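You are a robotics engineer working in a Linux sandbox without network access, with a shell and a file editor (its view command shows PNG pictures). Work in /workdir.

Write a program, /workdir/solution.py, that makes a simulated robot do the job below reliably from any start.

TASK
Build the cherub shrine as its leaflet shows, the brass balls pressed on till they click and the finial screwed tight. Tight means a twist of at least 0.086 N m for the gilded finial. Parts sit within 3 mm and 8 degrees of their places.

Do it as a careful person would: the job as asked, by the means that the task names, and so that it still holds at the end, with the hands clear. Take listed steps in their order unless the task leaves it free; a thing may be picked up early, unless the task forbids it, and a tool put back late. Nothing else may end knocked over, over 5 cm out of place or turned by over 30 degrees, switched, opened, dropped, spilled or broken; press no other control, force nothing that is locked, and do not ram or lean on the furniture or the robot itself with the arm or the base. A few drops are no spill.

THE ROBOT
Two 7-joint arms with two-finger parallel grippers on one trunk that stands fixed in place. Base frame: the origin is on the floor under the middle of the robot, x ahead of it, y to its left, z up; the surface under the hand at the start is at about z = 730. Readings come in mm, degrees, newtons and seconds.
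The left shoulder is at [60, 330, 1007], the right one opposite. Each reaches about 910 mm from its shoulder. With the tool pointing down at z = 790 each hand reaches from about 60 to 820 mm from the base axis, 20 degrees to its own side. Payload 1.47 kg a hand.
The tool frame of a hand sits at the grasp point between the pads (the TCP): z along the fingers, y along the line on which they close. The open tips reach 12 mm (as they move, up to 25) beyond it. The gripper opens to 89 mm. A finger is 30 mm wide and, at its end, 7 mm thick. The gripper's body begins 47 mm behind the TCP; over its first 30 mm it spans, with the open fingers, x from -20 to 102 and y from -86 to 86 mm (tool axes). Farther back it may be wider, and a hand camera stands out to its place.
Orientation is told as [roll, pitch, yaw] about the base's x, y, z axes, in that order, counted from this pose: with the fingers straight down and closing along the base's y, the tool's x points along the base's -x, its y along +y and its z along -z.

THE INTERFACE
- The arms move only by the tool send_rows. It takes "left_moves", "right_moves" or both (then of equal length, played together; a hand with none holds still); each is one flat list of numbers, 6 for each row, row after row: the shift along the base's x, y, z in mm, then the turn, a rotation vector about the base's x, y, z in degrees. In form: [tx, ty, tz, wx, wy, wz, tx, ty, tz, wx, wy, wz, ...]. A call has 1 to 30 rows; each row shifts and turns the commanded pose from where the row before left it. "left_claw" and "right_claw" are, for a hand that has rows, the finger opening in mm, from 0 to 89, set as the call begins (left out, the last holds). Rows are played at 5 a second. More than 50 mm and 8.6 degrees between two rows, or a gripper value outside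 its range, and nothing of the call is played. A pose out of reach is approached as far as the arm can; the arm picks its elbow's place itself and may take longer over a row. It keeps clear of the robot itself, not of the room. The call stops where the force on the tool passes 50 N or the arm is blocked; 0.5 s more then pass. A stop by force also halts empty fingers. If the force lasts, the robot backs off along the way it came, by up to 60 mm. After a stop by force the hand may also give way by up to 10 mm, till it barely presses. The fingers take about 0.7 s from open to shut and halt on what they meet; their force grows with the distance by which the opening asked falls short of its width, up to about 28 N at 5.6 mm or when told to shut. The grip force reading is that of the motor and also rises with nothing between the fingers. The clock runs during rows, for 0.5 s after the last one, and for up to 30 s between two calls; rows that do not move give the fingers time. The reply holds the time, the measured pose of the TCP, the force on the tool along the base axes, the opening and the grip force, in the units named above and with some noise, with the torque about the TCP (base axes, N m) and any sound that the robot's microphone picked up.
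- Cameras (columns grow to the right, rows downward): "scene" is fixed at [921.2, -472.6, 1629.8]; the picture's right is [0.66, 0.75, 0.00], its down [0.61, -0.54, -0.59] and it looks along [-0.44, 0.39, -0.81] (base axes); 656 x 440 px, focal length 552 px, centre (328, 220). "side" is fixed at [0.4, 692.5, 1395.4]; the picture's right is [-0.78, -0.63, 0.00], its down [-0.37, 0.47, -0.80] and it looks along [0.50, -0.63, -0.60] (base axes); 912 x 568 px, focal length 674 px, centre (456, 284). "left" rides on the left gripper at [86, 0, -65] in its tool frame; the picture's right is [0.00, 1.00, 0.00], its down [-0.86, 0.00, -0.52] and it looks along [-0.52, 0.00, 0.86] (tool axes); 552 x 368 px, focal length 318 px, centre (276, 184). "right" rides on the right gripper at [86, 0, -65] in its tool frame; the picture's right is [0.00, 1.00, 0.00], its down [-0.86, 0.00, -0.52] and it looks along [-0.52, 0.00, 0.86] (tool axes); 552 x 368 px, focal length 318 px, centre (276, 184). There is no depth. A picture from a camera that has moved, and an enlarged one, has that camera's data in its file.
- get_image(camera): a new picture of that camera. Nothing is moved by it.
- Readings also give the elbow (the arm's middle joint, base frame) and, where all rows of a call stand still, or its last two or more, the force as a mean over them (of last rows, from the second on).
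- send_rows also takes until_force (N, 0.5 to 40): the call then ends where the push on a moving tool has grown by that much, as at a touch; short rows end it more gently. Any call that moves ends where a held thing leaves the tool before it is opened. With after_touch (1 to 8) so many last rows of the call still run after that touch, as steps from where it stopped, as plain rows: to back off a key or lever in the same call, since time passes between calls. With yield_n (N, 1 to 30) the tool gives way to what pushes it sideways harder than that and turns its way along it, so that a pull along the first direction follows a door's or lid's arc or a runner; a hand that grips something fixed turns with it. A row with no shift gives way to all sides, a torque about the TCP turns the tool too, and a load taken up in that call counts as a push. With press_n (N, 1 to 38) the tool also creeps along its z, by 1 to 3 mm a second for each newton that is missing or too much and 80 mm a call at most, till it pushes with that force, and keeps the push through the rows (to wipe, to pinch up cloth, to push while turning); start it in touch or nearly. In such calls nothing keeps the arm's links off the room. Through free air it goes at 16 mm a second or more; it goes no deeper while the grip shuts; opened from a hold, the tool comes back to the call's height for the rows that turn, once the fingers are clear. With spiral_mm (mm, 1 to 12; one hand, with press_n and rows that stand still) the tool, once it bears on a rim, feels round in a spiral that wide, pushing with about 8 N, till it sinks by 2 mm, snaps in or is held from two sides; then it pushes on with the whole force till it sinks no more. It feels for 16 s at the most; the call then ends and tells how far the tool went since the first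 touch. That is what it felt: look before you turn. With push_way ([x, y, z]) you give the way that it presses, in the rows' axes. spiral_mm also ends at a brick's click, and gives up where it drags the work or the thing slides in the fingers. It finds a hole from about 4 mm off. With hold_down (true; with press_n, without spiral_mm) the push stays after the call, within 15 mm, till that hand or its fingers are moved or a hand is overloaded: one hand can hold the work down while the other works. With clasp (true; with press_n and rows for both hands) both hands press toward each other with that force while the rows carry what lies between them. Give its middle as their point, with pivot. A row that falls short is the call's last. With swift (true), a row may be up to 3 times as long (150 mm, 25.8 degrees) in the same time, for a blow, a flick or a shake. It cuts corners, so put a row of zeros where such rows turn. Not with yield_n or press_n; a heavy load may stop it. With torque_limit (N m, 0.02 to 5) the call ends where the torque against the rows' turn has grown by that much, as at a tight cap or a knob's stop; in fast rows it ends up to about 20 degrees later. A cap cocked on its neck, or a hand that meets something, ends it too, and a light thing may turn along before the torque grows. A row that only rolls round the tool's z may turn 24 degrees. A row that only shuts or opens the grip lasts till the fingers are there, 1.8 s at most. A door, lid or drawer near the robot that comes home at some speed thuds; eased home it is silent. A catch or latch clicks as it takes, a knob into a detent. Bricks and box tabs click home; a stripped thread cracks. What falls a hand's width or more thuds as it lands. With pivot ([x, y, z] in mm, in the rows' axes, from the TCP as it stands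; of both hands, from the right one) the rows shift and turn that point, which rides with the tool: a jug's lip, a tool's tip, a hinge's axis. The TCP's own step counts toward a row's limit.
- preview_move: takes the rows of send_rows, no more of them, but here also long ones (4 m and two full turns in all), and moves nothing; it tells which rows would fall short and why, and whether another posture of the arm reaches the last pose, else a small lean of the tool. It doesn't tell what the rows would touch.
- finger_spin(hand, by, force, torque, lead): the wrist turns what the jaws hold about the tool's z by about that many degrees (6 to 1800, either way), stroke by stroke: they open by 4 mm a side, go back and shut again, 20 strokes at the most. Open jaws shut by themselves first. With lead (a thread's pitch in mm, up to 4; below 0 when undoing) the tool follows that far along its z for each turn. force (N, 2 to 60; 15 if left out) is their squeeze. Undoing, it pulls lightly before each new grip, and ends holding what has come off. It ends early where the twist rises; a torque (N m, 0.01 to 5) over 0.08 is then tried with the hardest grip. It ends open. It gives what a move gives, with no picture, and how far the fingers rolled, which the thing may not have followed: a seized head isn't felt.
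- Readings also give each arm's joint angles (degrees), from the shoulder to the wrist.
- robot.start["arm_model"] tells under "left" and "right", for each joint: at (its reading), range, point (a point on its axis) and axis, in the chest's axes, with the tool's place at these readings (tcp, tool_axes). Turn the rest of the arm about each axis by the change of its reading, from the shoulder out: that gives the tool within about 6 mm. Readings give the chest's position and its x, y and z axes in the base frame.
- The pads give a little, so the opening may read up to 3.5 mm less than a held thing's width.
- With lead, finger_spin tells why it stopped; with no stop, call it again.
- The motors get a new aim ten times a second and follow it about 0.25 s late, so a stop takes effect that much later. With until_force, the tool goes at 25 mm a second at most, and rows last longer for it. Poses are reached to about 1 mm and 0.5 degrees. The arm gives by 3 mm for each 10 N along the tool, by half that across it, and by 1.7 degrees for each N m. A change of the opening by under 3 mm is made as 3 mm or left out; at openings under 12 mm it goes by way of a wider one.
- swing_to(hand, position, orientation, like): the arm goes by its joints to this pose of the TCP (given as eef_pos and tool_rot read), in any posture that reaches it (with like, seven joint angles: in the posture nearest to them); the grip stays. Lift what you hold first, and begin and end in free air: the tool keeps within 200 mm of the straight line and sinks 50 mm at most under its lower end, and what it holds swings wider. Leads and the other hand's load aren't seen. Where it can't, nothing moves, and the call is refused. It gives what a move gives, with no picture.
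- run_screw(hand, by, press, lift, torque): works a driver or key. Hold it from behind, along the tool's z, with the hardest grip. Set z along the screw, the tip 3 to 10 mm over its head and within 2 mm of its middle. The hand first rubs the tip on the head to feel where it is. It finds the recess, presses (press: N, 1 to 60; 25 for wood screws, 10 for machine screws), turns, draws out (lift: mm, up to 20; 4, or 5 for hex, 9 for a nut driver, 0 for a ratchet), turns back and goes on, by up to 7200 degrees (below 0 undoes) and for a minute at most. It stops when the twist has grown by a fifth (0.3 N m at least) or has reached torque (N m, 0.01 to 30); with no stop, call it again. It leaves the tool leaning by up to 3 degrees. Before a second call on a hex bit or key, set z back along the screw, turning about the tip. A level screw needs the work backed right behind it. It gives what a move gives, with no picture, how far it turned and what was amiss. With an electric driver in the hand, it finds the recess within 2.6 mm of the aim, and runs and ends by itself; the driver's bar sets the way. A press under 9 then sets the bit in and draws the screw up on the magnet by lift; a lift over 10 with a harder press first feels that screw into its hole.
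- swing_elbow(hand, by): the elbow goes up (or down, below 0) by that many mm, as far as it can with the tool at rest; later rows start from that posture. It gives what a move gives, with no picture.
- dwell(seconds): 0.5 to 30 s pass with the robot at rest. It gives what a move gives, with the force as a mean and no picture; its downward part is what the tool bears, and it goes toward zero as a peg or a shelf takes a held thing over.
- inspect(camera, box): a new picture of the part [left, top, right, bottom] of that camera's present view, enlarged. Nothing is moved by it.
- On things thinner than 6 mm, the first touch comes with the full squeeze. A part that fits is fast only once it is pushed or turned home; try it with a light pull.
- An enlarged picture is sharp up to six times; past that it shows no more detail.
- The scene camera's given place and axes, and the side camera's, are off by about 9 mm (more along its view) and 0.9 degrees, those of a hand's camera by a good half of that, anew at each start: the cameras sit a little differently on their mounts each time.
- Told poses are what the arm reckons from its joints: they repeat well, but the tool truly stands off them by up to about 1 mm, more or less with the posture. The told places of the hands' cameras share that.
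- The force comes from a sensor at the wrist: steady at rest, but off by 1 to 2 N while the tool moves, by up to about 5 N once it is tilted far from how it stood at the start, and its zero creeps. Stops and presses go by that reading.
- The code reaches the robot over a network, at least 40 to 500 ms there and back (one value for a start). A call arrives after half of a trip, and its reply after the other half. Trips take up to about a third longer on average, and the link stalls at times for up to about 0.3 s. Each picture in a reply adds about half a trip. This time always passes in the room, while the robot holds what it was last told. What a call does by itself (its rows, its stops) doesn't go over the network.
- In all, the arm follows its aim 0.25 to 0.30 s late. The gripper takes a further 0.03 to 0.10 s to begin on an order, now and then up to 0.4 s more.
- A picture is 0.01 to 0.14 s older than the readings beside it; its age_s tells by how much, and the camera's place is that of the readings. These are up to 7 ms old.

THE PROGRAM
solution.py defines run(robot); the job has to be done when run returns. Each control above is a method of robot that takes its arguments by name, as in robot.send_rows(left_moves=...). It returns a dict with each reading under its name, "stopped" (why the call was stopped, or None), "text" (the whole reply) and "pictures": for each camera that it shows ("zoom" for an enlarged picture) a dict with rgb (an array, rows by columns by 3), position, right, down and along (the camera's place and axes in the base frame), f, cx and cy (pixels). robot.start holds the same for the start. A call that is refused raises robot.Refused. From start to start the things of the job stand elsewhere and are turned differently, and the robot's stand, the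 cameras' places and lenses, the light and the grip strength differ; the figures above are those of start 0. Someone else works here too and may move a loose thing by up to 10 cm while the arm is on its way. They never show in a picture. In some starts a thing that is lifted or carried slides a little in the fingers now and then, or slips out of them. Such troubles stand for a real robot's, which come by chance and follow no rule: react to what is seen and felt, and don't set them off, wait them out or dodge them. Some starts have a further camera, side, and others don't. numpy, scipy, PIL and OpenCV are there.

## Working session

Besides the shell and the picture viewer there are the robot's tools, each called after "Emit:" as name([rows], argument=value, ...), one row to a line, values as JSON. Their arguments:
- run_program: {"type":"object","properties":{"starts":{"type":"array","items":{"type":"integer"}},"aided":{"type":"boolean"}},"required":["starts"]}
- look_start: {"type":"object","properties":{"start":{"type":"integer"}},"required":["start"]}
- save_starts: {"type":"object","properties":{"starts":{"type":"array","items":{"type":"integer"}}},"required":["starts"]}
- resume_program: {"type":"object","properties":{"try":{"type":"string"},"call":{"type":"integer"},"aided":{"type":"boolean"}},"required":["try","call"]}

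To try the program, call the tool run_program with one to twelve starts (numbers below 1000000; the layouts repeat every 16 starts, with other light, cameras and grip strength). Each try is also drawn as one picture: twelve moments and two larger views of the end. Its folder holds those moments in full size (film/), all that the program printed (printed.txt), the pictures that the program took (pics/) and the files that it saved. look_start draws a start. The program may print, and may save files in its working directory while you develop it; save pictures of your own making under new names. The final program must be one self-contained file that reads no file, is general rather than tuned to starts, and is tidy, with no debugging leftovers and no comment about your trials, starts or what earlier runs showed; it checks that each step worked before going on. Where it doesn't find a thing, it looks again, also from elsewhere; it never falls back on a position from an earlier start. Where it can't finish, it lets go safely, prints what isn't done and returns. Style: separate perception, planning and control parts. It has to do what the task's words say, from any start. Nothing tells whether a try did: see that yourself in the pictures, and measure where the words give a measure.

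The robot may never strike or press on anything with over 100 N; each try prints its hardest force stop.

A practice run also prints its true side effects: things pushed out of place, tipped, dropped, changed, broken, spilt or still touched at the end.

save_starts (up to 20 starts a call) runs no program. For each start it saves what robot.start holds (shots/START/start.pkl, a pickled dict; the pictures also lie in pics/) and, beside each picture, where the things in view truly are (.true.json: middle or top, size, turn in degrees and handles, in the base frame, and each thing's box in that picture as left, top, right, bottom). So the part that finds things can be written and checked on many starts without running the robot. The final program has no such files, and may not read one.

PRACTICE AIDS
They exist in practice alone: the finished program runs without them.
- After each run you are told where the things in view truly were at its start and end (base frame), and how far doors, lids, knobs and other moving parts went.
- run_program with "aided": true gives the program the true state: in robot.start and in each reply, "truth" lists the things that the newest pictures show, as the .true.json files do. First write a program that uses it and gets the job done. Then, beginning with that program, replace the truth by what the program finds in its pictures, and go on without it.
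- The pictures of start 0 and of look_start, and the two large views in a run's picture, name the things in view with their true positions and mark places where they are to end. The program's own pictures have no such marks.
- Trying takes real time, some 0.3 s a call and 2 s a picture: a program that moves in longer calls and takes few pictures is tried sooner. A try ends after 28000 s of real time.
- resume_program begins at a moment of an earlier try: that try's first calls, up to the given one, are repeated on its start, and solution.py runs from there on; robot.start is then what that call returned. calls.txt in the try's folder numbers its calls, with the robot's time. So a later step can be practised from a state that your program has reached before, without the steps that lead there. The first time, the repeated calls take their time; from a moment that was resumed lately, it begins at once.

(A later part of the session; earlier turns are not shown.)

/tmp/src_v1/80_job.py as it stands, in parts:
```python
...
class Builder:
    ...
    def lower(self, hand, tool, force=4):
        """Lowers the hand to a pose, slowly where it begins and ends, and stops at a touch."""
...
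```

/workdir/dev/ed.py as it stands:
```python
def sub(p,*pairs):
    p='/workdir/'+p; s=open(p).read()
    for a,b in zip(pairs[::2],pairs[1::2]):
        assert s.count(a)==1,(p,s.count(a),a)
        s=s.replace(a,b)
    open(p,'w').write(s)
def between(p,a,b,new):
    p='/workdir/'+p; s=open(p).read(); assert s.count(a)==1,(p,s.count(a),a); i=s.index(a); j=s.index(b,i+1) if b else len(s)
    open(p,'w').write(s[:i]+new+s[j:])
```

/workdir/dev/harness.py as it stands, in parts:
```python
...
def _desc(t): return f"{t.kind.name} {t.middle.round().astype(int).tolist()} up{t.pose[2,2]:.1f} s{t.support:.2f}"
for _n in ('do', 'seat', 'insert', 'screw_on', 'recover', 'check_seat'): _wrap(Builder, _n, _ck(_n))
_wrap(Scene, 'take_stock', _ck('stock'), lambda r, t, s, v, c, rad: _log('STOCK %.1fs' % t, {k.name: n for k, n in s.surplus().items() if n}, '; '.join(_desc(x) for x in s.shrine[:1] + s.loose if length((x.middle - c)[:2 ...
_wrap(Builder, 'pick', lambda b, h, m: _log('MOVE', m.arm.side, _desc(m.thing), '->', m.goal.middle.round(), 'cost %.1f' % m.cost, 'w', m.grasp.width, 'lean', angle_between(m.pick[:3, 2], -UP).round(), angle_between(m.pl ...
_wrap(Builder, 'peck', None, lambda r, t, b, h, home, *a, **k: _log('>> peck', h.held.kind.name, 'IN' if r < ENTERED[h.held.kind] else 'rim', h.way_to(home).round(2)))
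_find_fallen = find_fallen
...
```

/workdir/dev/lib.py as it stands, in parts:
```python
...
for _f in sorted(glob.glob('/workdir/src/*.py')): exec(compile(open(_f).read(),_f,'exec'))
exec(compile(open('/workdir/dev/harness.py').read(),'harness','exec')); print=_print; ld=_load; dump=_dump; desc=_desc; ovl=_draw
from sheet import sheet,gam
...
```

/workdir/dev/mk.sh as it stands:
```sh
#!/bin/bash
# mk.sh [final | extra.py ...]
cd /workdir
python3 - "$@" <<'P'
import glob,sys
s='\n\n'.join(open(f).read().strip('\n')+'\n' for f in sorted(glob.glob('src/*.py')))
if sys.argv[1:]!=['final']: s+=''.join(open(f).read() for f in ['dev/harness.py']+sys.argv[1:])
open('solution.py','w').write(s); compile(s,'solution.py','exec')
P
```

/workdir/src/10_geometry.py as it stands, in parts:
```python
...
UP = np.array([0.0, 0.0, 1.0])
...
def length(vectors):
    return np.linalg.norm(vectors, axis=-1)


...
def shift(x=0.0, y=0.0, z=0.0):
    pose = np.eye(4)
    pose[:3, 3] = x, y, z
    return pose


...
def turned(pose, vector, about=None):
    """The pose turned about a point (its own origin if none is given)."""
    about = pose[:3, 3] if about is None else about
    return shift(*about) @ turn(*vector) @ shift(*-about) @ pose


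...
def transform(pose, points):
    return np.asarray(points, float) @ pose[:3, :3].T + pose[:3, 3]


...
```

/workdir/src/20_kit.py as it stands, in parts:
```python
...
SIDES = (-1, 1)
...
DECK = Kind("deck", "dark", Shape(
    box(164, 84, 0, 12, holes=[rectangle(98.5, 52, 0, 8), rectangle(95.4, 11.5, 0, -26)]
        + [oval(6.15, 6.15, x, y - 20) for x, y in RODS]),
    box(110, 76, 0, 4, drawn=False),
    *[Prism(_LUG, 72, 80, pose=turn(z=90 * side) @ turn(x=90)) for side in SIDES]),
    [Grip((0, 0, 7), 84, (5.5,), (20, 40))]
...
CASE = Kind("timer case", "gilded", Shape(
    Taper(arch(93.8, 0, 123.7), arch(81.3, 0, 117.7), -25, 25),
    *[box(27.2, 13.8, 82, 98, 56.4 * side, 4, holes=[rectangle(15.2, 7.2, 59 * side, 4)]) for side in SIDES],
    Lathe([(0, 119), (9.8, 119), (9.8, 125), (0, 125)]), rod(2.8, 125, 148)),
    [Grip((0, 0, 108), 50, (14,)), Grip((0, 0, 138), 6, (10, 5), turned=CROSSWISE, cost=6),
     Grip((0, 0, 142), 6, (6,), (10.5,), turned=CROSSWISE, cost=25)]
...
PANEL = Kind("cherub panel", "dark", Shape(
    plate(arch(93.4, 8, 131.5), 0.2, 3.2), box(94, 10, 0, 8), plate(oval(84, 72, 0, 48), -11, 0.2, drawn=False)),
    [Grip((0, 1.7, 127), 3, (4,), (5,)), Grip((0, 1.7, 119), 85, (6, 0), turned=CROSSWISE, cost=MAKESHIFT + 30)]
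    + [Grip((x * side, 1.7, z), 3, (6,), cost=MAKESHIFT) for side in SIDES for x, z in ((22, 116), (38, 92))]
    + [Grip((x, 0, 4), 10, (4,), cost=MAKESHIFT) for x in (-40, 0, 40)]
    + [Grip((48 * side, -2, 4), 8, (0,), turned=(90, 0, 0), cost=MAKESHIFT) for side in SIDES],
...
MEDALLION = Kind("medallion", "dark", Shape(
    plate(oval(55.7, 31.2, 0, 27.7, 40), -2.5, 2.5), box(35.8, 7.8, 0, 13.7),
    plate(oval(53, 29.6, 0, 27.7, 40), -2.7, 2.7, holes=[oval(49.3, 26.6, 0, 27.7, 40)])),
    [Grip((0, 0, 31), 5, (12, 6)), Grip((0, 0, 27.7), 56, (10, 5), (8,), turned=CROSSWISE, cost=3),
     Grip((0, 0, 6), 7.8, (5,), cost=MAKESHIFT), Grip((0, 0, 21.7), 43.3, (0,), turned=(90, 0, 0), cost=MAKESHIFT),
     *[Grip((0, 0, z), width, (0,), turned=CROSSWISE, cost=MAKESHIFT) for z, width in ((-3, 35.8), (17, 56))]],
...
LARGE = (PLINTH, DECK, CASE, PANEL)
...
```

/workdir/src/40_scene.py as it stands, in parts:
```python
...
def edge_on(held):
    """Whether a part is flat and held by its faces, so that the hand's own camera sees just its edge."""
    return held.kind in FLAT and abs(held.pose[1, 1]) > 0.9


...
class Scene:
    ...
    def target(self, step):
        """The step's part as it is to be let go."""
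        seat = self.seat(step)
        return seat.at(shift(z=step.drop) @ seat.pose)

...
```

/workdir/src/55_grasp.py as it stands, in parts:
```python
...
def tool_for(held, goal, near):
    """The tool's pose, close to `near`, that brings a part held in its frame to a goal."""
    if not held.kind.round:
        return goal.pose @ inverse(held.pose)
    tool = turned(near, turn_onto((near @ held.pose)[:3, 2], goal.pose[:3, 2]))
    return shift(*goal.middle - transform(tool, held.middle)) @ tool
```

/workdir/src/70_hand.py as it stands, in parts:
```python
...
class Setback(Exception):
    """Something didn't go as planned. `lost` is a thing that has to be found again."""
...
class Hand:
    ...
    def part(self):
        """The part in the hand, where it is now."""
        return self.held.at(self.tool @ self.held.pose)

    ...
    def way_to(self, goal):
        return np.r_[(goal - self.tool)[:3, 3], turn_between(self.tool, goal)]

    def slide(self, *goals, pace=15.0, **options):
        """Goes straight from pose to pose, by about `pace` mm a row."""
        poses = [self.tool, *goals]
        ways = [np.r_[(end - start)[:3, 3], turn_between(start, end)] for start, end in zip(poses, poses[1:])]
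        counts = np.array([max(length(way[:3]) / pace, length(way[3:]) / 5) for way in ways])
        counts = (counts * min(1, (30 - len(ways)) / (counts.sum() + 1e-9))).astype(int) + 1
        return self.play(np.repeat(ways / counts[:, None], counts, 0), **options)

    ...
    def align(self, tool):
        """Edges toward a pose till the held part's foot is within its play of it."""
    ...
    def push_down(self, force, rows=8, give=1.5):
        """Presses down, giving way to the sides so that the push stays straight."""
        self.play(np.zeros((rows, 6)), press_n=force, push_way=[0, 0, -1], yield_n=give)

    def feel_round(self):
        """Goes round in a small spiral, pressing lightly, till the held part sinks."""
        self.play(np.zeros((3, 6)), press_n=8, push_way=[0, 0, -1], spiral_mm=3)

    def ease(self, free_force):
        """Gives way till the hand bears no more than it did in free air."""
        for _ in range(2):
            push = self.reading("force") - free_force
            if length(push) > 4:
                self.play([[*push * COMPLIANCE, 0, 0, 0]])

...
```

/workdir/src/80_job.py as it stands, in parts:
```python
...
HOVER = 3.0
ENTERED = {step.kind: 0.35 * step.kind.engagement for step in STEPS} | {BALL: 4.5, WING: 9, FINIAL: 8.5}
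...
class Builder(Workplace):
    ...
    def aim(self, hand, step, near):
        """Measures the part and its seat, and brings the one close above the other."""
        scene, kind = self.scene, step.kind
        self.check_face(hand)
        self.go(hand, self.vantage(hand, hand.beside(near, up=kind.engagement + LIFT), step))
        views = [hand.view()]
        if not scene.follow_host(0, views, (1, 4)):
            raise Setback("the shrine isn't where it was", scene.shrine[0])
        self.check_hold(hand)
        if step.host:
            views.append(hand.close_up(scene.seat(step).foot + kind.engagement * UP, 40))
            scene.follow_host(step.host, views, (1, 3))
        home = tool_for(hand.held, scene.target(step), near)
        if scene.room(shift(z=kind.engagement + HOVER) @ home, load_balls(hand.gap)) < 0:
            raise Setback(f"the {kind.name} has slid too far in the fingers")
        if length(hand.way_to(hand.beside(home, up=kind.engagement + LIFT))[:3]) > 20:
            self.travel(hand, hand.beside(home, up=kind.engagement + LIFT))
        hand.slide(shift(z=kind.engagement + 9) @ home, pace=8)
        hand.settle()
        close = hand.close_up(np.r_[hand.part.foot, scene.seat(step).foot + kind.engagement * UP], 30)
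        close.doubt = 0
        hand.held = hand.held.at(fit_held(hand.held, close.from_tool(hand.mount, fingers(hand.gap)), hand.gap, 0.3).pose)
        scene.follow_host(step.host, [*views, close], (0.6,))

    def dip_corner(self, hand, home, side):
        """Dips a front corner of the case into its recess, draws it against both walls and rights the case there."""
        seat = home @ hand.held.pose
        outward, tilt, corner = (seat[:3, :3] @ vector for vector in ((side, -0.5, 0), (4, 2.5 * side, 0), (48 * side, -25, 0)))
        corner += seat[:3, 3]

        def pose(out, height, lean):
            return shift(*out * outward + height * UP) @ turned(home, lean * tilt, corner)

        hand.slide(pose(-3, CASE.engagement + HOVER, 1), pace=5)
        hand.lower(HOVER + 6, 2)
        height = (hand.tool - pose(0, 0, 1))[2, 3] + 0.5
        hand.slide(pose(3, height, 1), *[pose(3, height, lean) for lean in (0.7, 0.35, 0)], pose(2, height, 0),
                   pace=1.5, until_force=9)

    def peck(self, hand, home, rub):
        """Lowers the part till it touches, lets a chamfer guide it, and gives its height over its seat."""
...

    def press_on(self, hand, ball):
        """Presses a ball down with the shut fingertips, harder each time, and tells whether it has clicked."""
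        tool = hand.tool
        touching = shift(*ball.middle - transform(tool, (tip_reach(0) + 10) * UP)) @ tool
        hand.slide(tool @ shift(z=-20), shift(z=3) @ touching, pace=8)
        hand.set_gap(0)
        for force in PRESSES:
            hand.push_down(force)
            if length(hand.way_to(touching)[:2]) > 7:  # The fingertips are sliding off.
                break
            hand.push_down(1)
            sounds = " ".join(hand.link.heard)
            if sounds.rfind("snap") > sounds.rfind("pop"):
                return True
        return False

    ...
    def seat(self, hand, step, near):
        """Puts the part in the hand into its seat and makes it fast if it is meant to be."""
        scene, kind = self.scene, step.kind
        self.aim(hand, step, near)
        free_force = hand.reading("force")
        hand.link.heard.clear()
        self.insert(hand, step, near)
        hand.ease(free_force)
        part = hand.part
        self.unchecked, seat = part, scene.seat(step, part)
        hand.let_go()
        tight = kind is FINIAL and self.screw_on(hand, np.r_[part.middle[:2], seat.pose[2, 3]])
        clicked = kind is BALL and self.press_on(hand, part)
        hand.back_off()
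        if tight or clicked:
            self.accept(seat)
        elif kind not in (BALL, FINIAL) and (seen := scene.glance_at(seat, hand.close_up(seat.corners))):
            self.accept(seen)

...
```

```bash
cd /workdir/dev; cat > /tmp/x.py <<'EOF'
from ed import *
between('src/80_job.py', '    def dip_corner(', '    def press_on(', '''    def peck(self, hand, home, rub=False):
        """Lowers the part till it touches, lets a chamfer guide it, and gives its height over its seat.

        If it hasn't entered, it is lifted again.
        """
        kind = hand.held.kind

        def height():
            return -hand.way_to(home)[2]

        hand.lower(height() + 1.5, 7 if kind.round else 3)
        landing = height()
        if landing > ENTERED[kind] if kind.round else 2.5 < landing < kind.engagement - 3.5:
            hand.push_down(5, rows=5, give=1)
            if ENTERED[kind] < height() < landing - 1.5:
                hand.lower(height() + 1.5, 7)
        if rub and height() > ENTERED[kind]:
            hand.feel_round()
        landing = height()
        if landing >= ENTERED[kind]:
            hand.slide(shift(z=max(kind.engagement - landing, 0) + HOVER + 1) @ hand.tool, pace=3)
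        return landing

    def insert(self, hand, home):
        """Lowers the part into its seat, trying further and further aside whenever it lands on the rim.

        A part that sits firmly in the fingers is at last rubbed round on the rim. Tells whether it is in.
        """
        kind = hand.held.kind
        axes = np.eye(2) if kind.round else (home @ hand.held.pose)[:2, :2] * (1, 1.8 if kind is PANEL else 1)
        eye, foot = (hand.tool @ hand.mount)[:3, 3], hand.part.foot
        sight = foot[length(foot - eye).argmin()] - eye
        flat = edge_on(hand.held)
        correction, asides = np.zeros(2), 3 if flat or kind in LARGE else 7
        numbers = (0, 0, *(np.arange(asides) + asides * self.setbacks) % 21 + 1, 0)
        for count, number in enumerate(numbers, 1):
            aside = 0.45 * np.sqrt(number) * np.exp(2.4j * number)
            offset = correction + axes @ (aside.real, aside.imag)
            hand.align(shift(*offset, kind.engagement + HOVER) @ home)
            height = self.peck(hand, home, rub=count == len(numbers) and kind in (DECK, MEDALLION))
            if height < ENTERED[kind]:
                return True
            if not flat:  # One camera can't tell distances well, so a miss in height is one along its line of sight.
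                correction = np.clip(height - kind.engagement, -4 if kind.round else -1, 4) * sight[:2] / sight[2]
        return False

    def insert_by_corner(self, hand, home, side):
        """Dips a front corner of the case into its recess, draws it against both walls and rights it there.

        Tells whether the case is in.
        """
        seat = home @ hand.held.pose
        outward, tilt = seat[:3, :3] @ (side, -0.5, 0), seat[:3, :3] @ (4, 2.5 * side, 0)
        corner = transform(seat, (48 * side, -25, 0))

        def pose(out, height, lean):
            return shift(*out * outward + height * UP) @ turned(home, lean * tilt, corner)

        hand.slide(pose(-3, CASE.engagement + HOVER, 1), pace=5)
        hand.lower(HOVER + 6, 2)
        height = (hand.tool - pose(0, 0, 1))[2, 3] + 0.5
        hand.slide(*[pose(3, height, lean) for lean in (1, 0.7, 0.35, 0)], pose(2, height, 0), pace=1.5, until_force=9)
        return self.peck(hand, home) < ENTERED[CASE]

''')
sub('src/80_job.py', '''        self.insert(hand, step, near)
        hand.ease(free_force)
''', '''        home = tool_for(hand.held, scene.target(step), near)
        if kind is CASE:
            entered = any(self.insert_by_corner(hand, home, side) for side in SIDES)
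        else:
            entered = self.insert(hand, home)
        if not entered:
            raise Setback(f"the {kind.name} doesn't go into its seat")
        hand.ease(free_force)
''')
sub('dev/harness.py', "'insert', 'screw_on'", "'insert', 'insert_by_corner', 'screw_on'",
  "'IN' if r < ENTERED[h.held.kind] else 'rim', h.way_to(home).round(2))", "'IN' if r < ENTERED[h.held.kind] else 'rim', np.r_[h.way_to(home)[:2], -r, h.way_to(home)[3:]].round(2))")
EOF
python3 - < /tmp/x.py; cd ..; cat src/10_geometry.py
```

```text
# ---------------------------------------------------------------------------
# Geometry. Poses are 4 x 4 matrices; lengths are in mm and angles in degrees.
# ---------------------------------------------------------------------------

UP = np.array([0.0, 0.0, 1.0])
inverse = np.linalg.inv


def length(vectors):
    return np.linalg.norm(vectors, axis=-1)


def unit(vectors):
    vectors = np.asarray(vectors, float)
    return vectors / (length(vectors)[..., None] + 1e-12)


def shift(x=0.0, y=0.0, z=0.0):
    pose = np.eye(4)
    pose[:3, 3] = x, y, z
    return pose


def turn(x=0.0, y=0.0, z=0.0):
    """The turn by a rotation vector."""
    pose = np.eye(4)
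    pose[:3, :3] = cv2.Rodrigues(np.radians([x, y, z]))[0]
    return pose


def turn_between(start, end):
    """The rotation vector, in base axes, from one pose to another."""
    return Rotation.from_matrix(end[:3, :3] @ start[:3, :3].T).as_rotvec(degrees=True)


def turned(pose, vector, about=None):
    """The pose turned about a point (its own origin if none is given)."""
    about = pose[:3, 3] if about is None else about
    return shift(*about) @ turn(*vector) @ shift(*-about) @ pose


def angle_between(first, second):
    return np.degrees(np.arccos(np.clip((unit(first) * unit(second)).sum(-1), -1, 1)))


def turn_onto(first, second):
    """The rotation vector that takes one direction to another."""
    return unit(np.cross(first, second)) * angle_between(first, second)


def yaw_of(pose):
    return np.degrees(np.arctan2(pose[1, 0], pose[0, 0]))


def transform(pose, points):
    return np.asarray(points, float) @ pose[:3, :3].T + pose[:3, 3]


def interpolate(image, places):
    """Bilinear samples of an image at an array of (column, row) places."""
    count = places.size // 2
    grid = np.zeros((count // 256 + 1, 256, 2), np.float32)
    grid.reshape(-1, 2)[:count] = places.reshape(-1, 2)
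    values = cv2.remap(image, grid, None, cv2.INTER_LINEAR, borderMode=cv2.BORDER_REPLICATE)
    return values.reshape(-1, *image.shape[2:])[:count].reshape(places.shape[:-1] + image.shape[2:])


def rectangle(width, depth, x=0.0, y=0.0):
    return np.array([(-1, -1), (1, -1), (1, 1), (-1, 1)]) * (width / 2, depth / 2) + (x, y)


def oval(width, depth, x=0.0, y=0.0, corners=24):
    angles = np.linspace(0, 2 * np.pi, corners, endpoint=False)
    return np.c_[x + width / 2 * np.cos(angles), y + depth / 2 * np.sin(angles)]


def arch(width, foot, top):
    angles = np.linspace(0, np.pi, 25)
    bow = np.c_[np.cos(angles), np.sin(angles) - 1] * width / 2 + (0, top)
    return np.r_[[(-width / 2, foot), (width / 2, foot)], bow]


class Section:
    """A plane figure: an outline and holes, all given anticlockwise."""

    def __init__(self, outline, holes=()):
        loops = [np.array(outline, float)] + [np.array(hole, float)[::-1] for hole in holes]
        self.starts = np.concatenate(loops)
        self.ends = np.concatenate([np.roll(loop, -1, 0) for loop in loops])
        before = np.concatenate([np.roll(loop, 1, 0) for loop in loops])
        self.normals = unit(self.ends - self.starts)[:, ::-1] * (1, -1)
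        self.normals_before = unit(self.starts - before)[:, ::-1] * (1, -1)
        self.low, self.high = self.starts.min(0) - 12, self.starts.max(0) + 12
        self.cell = (self.high - self.low).max() / 160

    @cached_property
    def _table(self):
        """On a grid: the signed distance and the way from the nearest point of the rim."""
        axes = [np.arange(a, b + self.cell, self.cell) for a, b in zip(self.low, self.high)]
        grid = axes[0] + 1j * axes[1][:, None]
        nearest, winding = np.full(grid.shape, 1e9 + 0j), 0.0
        for start, end in zip(self.starts @ (1, 1j), self.ends @ (1, 1j)):
            away = grid - start - np.clip(((grid - start) / (end - start)).real, 0, 1) * (end - start)
            nearest = np.where(abs(away) < abs(nearest), away, nearest)
            winding = winding + np.angle((end - grid) * np.conj(start - grid))
        signed = np.where(winding > np.pi, -1, 1) * abs(nearest)
        return np.dstack([signed, nearest.real, nearest.imag]).astype(np.float32)

    def distance(self, places):
        inside = np.minimum(np.maximum(places, self.low), self.high)
        values = interpolate(self._table, (inside - self.low) / self.cell)
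        away = places - inside + values[:, 1:]
        return np.where(values[:, 0] < 11, values[:, 0],
                        np.maximum(values[:, 0], np.hypot(away[:, 0], away[:, 1])))


class Prism:
    """A section drawn out along z.

    Like every solid it has `edges`, each with two ends and the normals of its two faces.
    """

    def __init__(self, outline, bottom, top, holes=(), pose=np.eye(4), drawn=True):
        self.section, self.bottom, self.top = Section(outline, holes), bottom, top
        self.pose, self.into, self.drawn = pose, inverse(pose), drawn
        section = self.section

        def at(places, z):
            return np.c_[places, np.full(len(places), z)]

        walls = at(section.normals, 0)
        rims = [np.stack([at(section.starts, z), at(section.ends, z), walls, 0 * walls + UP * way], 1)
                for z, way in ((bottom, -1), (top, 1))]
        posts = np.stack([at(section.starts, bottom), at(section.starts, top), walls,
                          at(section.normals_before, 0)], 1)
        self.edges = np.concatenate(rims + [posts])

    def distance(self, points):
        points = transform(self.into, points)
        across = self.section.distance(points[:, :2])
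        along = np.maximum(self.bottom - points[:, 2], points[:, 2] - self.top)
        return np.where((across > 0) & (along > 0), np.hypot(across, along), np.maximum(across, along))


class Lathe:
    """A profile of (radius, height) corners turned about z."""

    def __init__(self, profile, pose=np.eye(4), drawn=True, sides=36):
        self.section = section = Section(profile)
        self.pose, self.into, self.drawn = pose, inverse(pose), drawn

        def at(places, step):
            angles = (np.arange(sides)[:, None] + step) * 2 * np.pi / sides
            return np.stack([places[:, 0] * np.cos(angles), places[:, 0] * np.sin(angles),
                             places[:, 1] + 0 * angles], -1).reshape(-1, 3)

        rings = np.stack([at(section.starts, 0), at(section.starts, 1),
                          at(section.normals, 0.5), at(section.normals_before, 0.5)], 1)
        ribs = np.stack([at(section.starts, 0), at(section.ends, 0),
                         at(section.normals, -0.5), at(section.normals, 0.5)], 1)
        edges = np.concatenate([rings, ribs])
        self.edges = edges[length(edges[:, :2, :2]).max(1) > 1e-6]

    def distance(self, points):
        points = transform(self.into, points)
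        points[:, 1] = np.hypot(points[:, 0], points[:, 1])
        return self.section.distance(points[:, 1:])


class Taper:
    """The convex solid between two like outlines in (x, z), one at y = front and one at y = back."""

    def __init__(self, front_outline, back_outline, front, back):
        self.pose, self.into, self.drawn = np.eye(4), np.eye(4), True
        near, far = np.insert(front_outline, 1, front, axis=1), np.insert(back_outline, 1, back, axis=1)
        walls = unit(np.cross(far - near, np.roll(near, -1, 0) - near))
        backward = 0 * walls + (0, 1, 0)
        self.edges = np.concatenate([np.stack([near, np.roll(near, -1, 0), walls, -backward], 1),
                                     np.stack([far, np.roll(far, -1, 0), walls, backward], 1),
                                     np.stack([near, far, walls, np.roll(walls, 1, 0)], 1)])
        self._normals = np.r_[walls, [(0, -1, 0), (0, 1, 0)]]
        self._offsets = np.r_[(walls * near).sum(1), -front, back]

    def distance(self, points):
        return (transform(self.into, points) @ self._normals.T - self._offsets).max(1)


def plate(outline, front, back, holes=(), drawn=True):
    """An upright prism: its outline is in (x, z) and it reaches from y = front to back."""
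    return Prism(outline, -back, -front, holes, turn(x=90), drawn)


class Shape:
    """A rigid body made of solids."""

    def __init__(self, *solids):
        self.solids = solids
        placed = [solid.edges @ solid.pose[:3, :3].T + np.outer((1, 1, 0, 0), solid.pose[:3, 3])
                  for solid in solids]
        self.corners = np.concatenate(placed)[:, 0]
        self.edges = np.concatenate([edges for edges, solid in zip(placed, solids) if solid.drawn])
        self.sharp = angle_between(self.edges[:, 2], self.edges[:, 3]) > 50
        self.low, self.high = self.corners.min(0), self.corners.max(0)
        self.middle = (self.low + self.high) / 2
        self.radius = length(self.corners - self.middle).max()
        self.hulls = [edges[:, 0] for edges in placed]

    def distance(self, points):
        return np.min([solid.distance(points) for solid in self.solids], axis=0)

    def contour(self, eye, count):
        """Evenly spread points on the edges that face an eye.

        Gives the points, the edges' directions, their outward normals and the points'
        spacing. What hides the points is not considered.
        """
        starts, ends, first, second = self.edges.transpose(1, 0, 2)
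        sight = unit(eye - (starts + ends) / 2)
        facing = np.array([(first * sight).sum(1) > 0, (second * sight).sum(1) > 0])
        rim = facing[0] != facing[1]
        sizes = length(np.cross(ends - starts, sight)) * (rim | self.sharp & facing[0])
        run = np.cumsum(sizes)
        marks = (np.arange(count) + np.random.default_rng(0).random(count)) * run[-1] / count
        index = np.searchsorted(run, marks)
        along = (ends - starts)[index]
        points = ends[index] - along * ((run[index] - marks) / sizes[index])[:, None]
        return points, unit(along), unit(first[index] + second[index]), run[-1] / count

    def hides(self, points, eye):
        """Which points this shape hides from an eye."""
        ways = unit(eye - points) + 1e-9
        spans = np.array([(self.low - points) / ways, (self.high - points) / ways])
        gone = np.maximum(spans.min(0).max(1), 0)
        limit = np.minimum(spans.max(0).min(1), length(eye - points))
        hidden = np.zeros(len(points), bool)
        live = np.flatnonzero(gone < limit)
        while len(live):
            room = self.distance(points[live] + ways[live] * gone[live, None])
            hidden[live] = room < 0
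            gone[live] += room + np.minimum(0.5 + 0.2 * gone[live], 2.5)
            live = live[(room >= 0) & (gone[live] < limit[live])]
        return hidden


@dataclass(eq=False)
class Body:
    """A shape at a pose."""

    shape: Shape
    pose: np.ndarray

    @property
    def middle(self):
        return transform(self.pose, self.shape.middle)

    @property
    def corners(self):
        return transform(self.pose, self.shape.corners)

    @property
    def bounds(self):
        half = abs(self.pose[:3, :3]) @ (self.shape.high - self.shape.low) / 2
        return self.middle - half, self.middle + half

    def distance(self, points, within=np.inf):
        """Signed distances; beyond `within` they are only lower bounds."""
        points = transform(inverse(self.pose), points)
        room = length(np.maximum(np.maximum(self.shape.low - points, points - self.shape.high), 0))
        near = room < within
        if near.any():
            room[near] = self.shape.distance(points[near])
        return room

    def hides(self, points, eye):
        if not (length(np.cross(unit(points - eye), self.middle - eye)) < self.shape.radius).any():
            return np.zeros(len(points), bool)
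        into = inverse(self.pose)
        return self.shape.hides(transform(into, points), transform(into, eye))


def joined(bodies):
    """One shape made of several bodies."""
    solids = []
    for body in bodies:
        for solid in map(copy.copy, body.shape.solids):
            solid.pose = body.pose @ solid.pose
            solid.into = inverse(solid.pose)
            solids.append(solid)
    return Shape(*solids)
```

```bash
cd /workdir/dev; cat > /tmp/x.py <<'EOF'
from ed import *
sub('src/80_job.py', "axes = np.eye(2) if kind.round else (home @ hand.held.pose)[:2, :2] * (1, 1.8 if kind is PANEL else 1)",
 "axes = (home @ hand.held.pose)[:2, :2] * (1, 1.8 if kind is PANEL else 1)  # The panel has more play sideways.")
EOF
python3 - < /tmp/x.py; cd ..; dev/mk.sh; python3 -m pyflakes solution.py 2>&1 | head; tar czf bak/src_053.tgz src dev/*.py; grep -n "def tool_for" -A22 src/*.py; grep -n "def target" -B22 -A8 src/40_scene.py
```

```text
python3.13: No module named pyflakes
src/55_grasp.py:361:def tool_for(held, goal, near):
src/55_grasp.py-362-    """The tool's pose, close to `near`, that brings a part held in its frame to a goal."""
src/55_grasp.py-363-    if not held.kind.round:
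src/55_grasp.py-364-        return goal.pose @ inverse(held.pose)
src/55_grasp.py-365-    tool = turned(near, turn_onto((near @ held.pose)[:3, 2], goal.pose[:3, 2]))
src/55_grasp.py-366-    return shift(*goal.middle - transform(tool, held.middle)) @ tool
93-        self.table, self.stands, self.wall = (Body(shape, board.pose) for shape in (TABLE, STANDS, WALL))
94-        self.loose, self.shrine, self.doubts = [], [], []
95-
96-    def bodies(self, without=()):
97-        bodies = (self.table, self.board, self.stands, self.wall, self.leaflet, *self.shrine, *self.loose)
98-        return [body for body in bodies if body not in without]
99-
100-    def hiders(self, without=()):
101-        return self.bodies((self.table, self.wall, *without))
102-
103-    def room(self, tool, balls, further=()):
104-        """How near balls that ride on the tool come to the scene's bodies and any further ones."""
105-        return clearance(carried_balls(tool[None], balls), [*self.bodies(), *further], 25)[0]
106-
107-    def seat(self, step, like=None):
108-        """The step's part as it is to sit on the shrine; a round one is turned `like` a given part."""
109-        host = step.host if step.host < len(self.shrine) else 0
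110-        pose = self.shrine[host].pose @ inverse(STEPS[host].seat) @ step.seat
111-        if like and step.kind.round:
112-            pose = pose @ turn(z=yaw_of(like.pose) - yaw_of(pose))
113-        return Thing(step.kind.shape, pose, step.kind)
114-
115:    def target(self, step):
116-        """The step's part as it is to be let go."""
117-        seat = self.seat(step)
118-        return seat.at(shift(z=step.drop) @ seat.pose)
119-
120-    def sunk(self, thing):
121-        """How far a part has to be lifted before it is free to move sideways."""
122-        seats = [self.seat(step) for step in STEPS[len(self.shrine):] if step.kind is thing.kind]
123-        at_seat = any(length((seat.middle - thing.middle)[:2]) < 10 for seat in seats)
```

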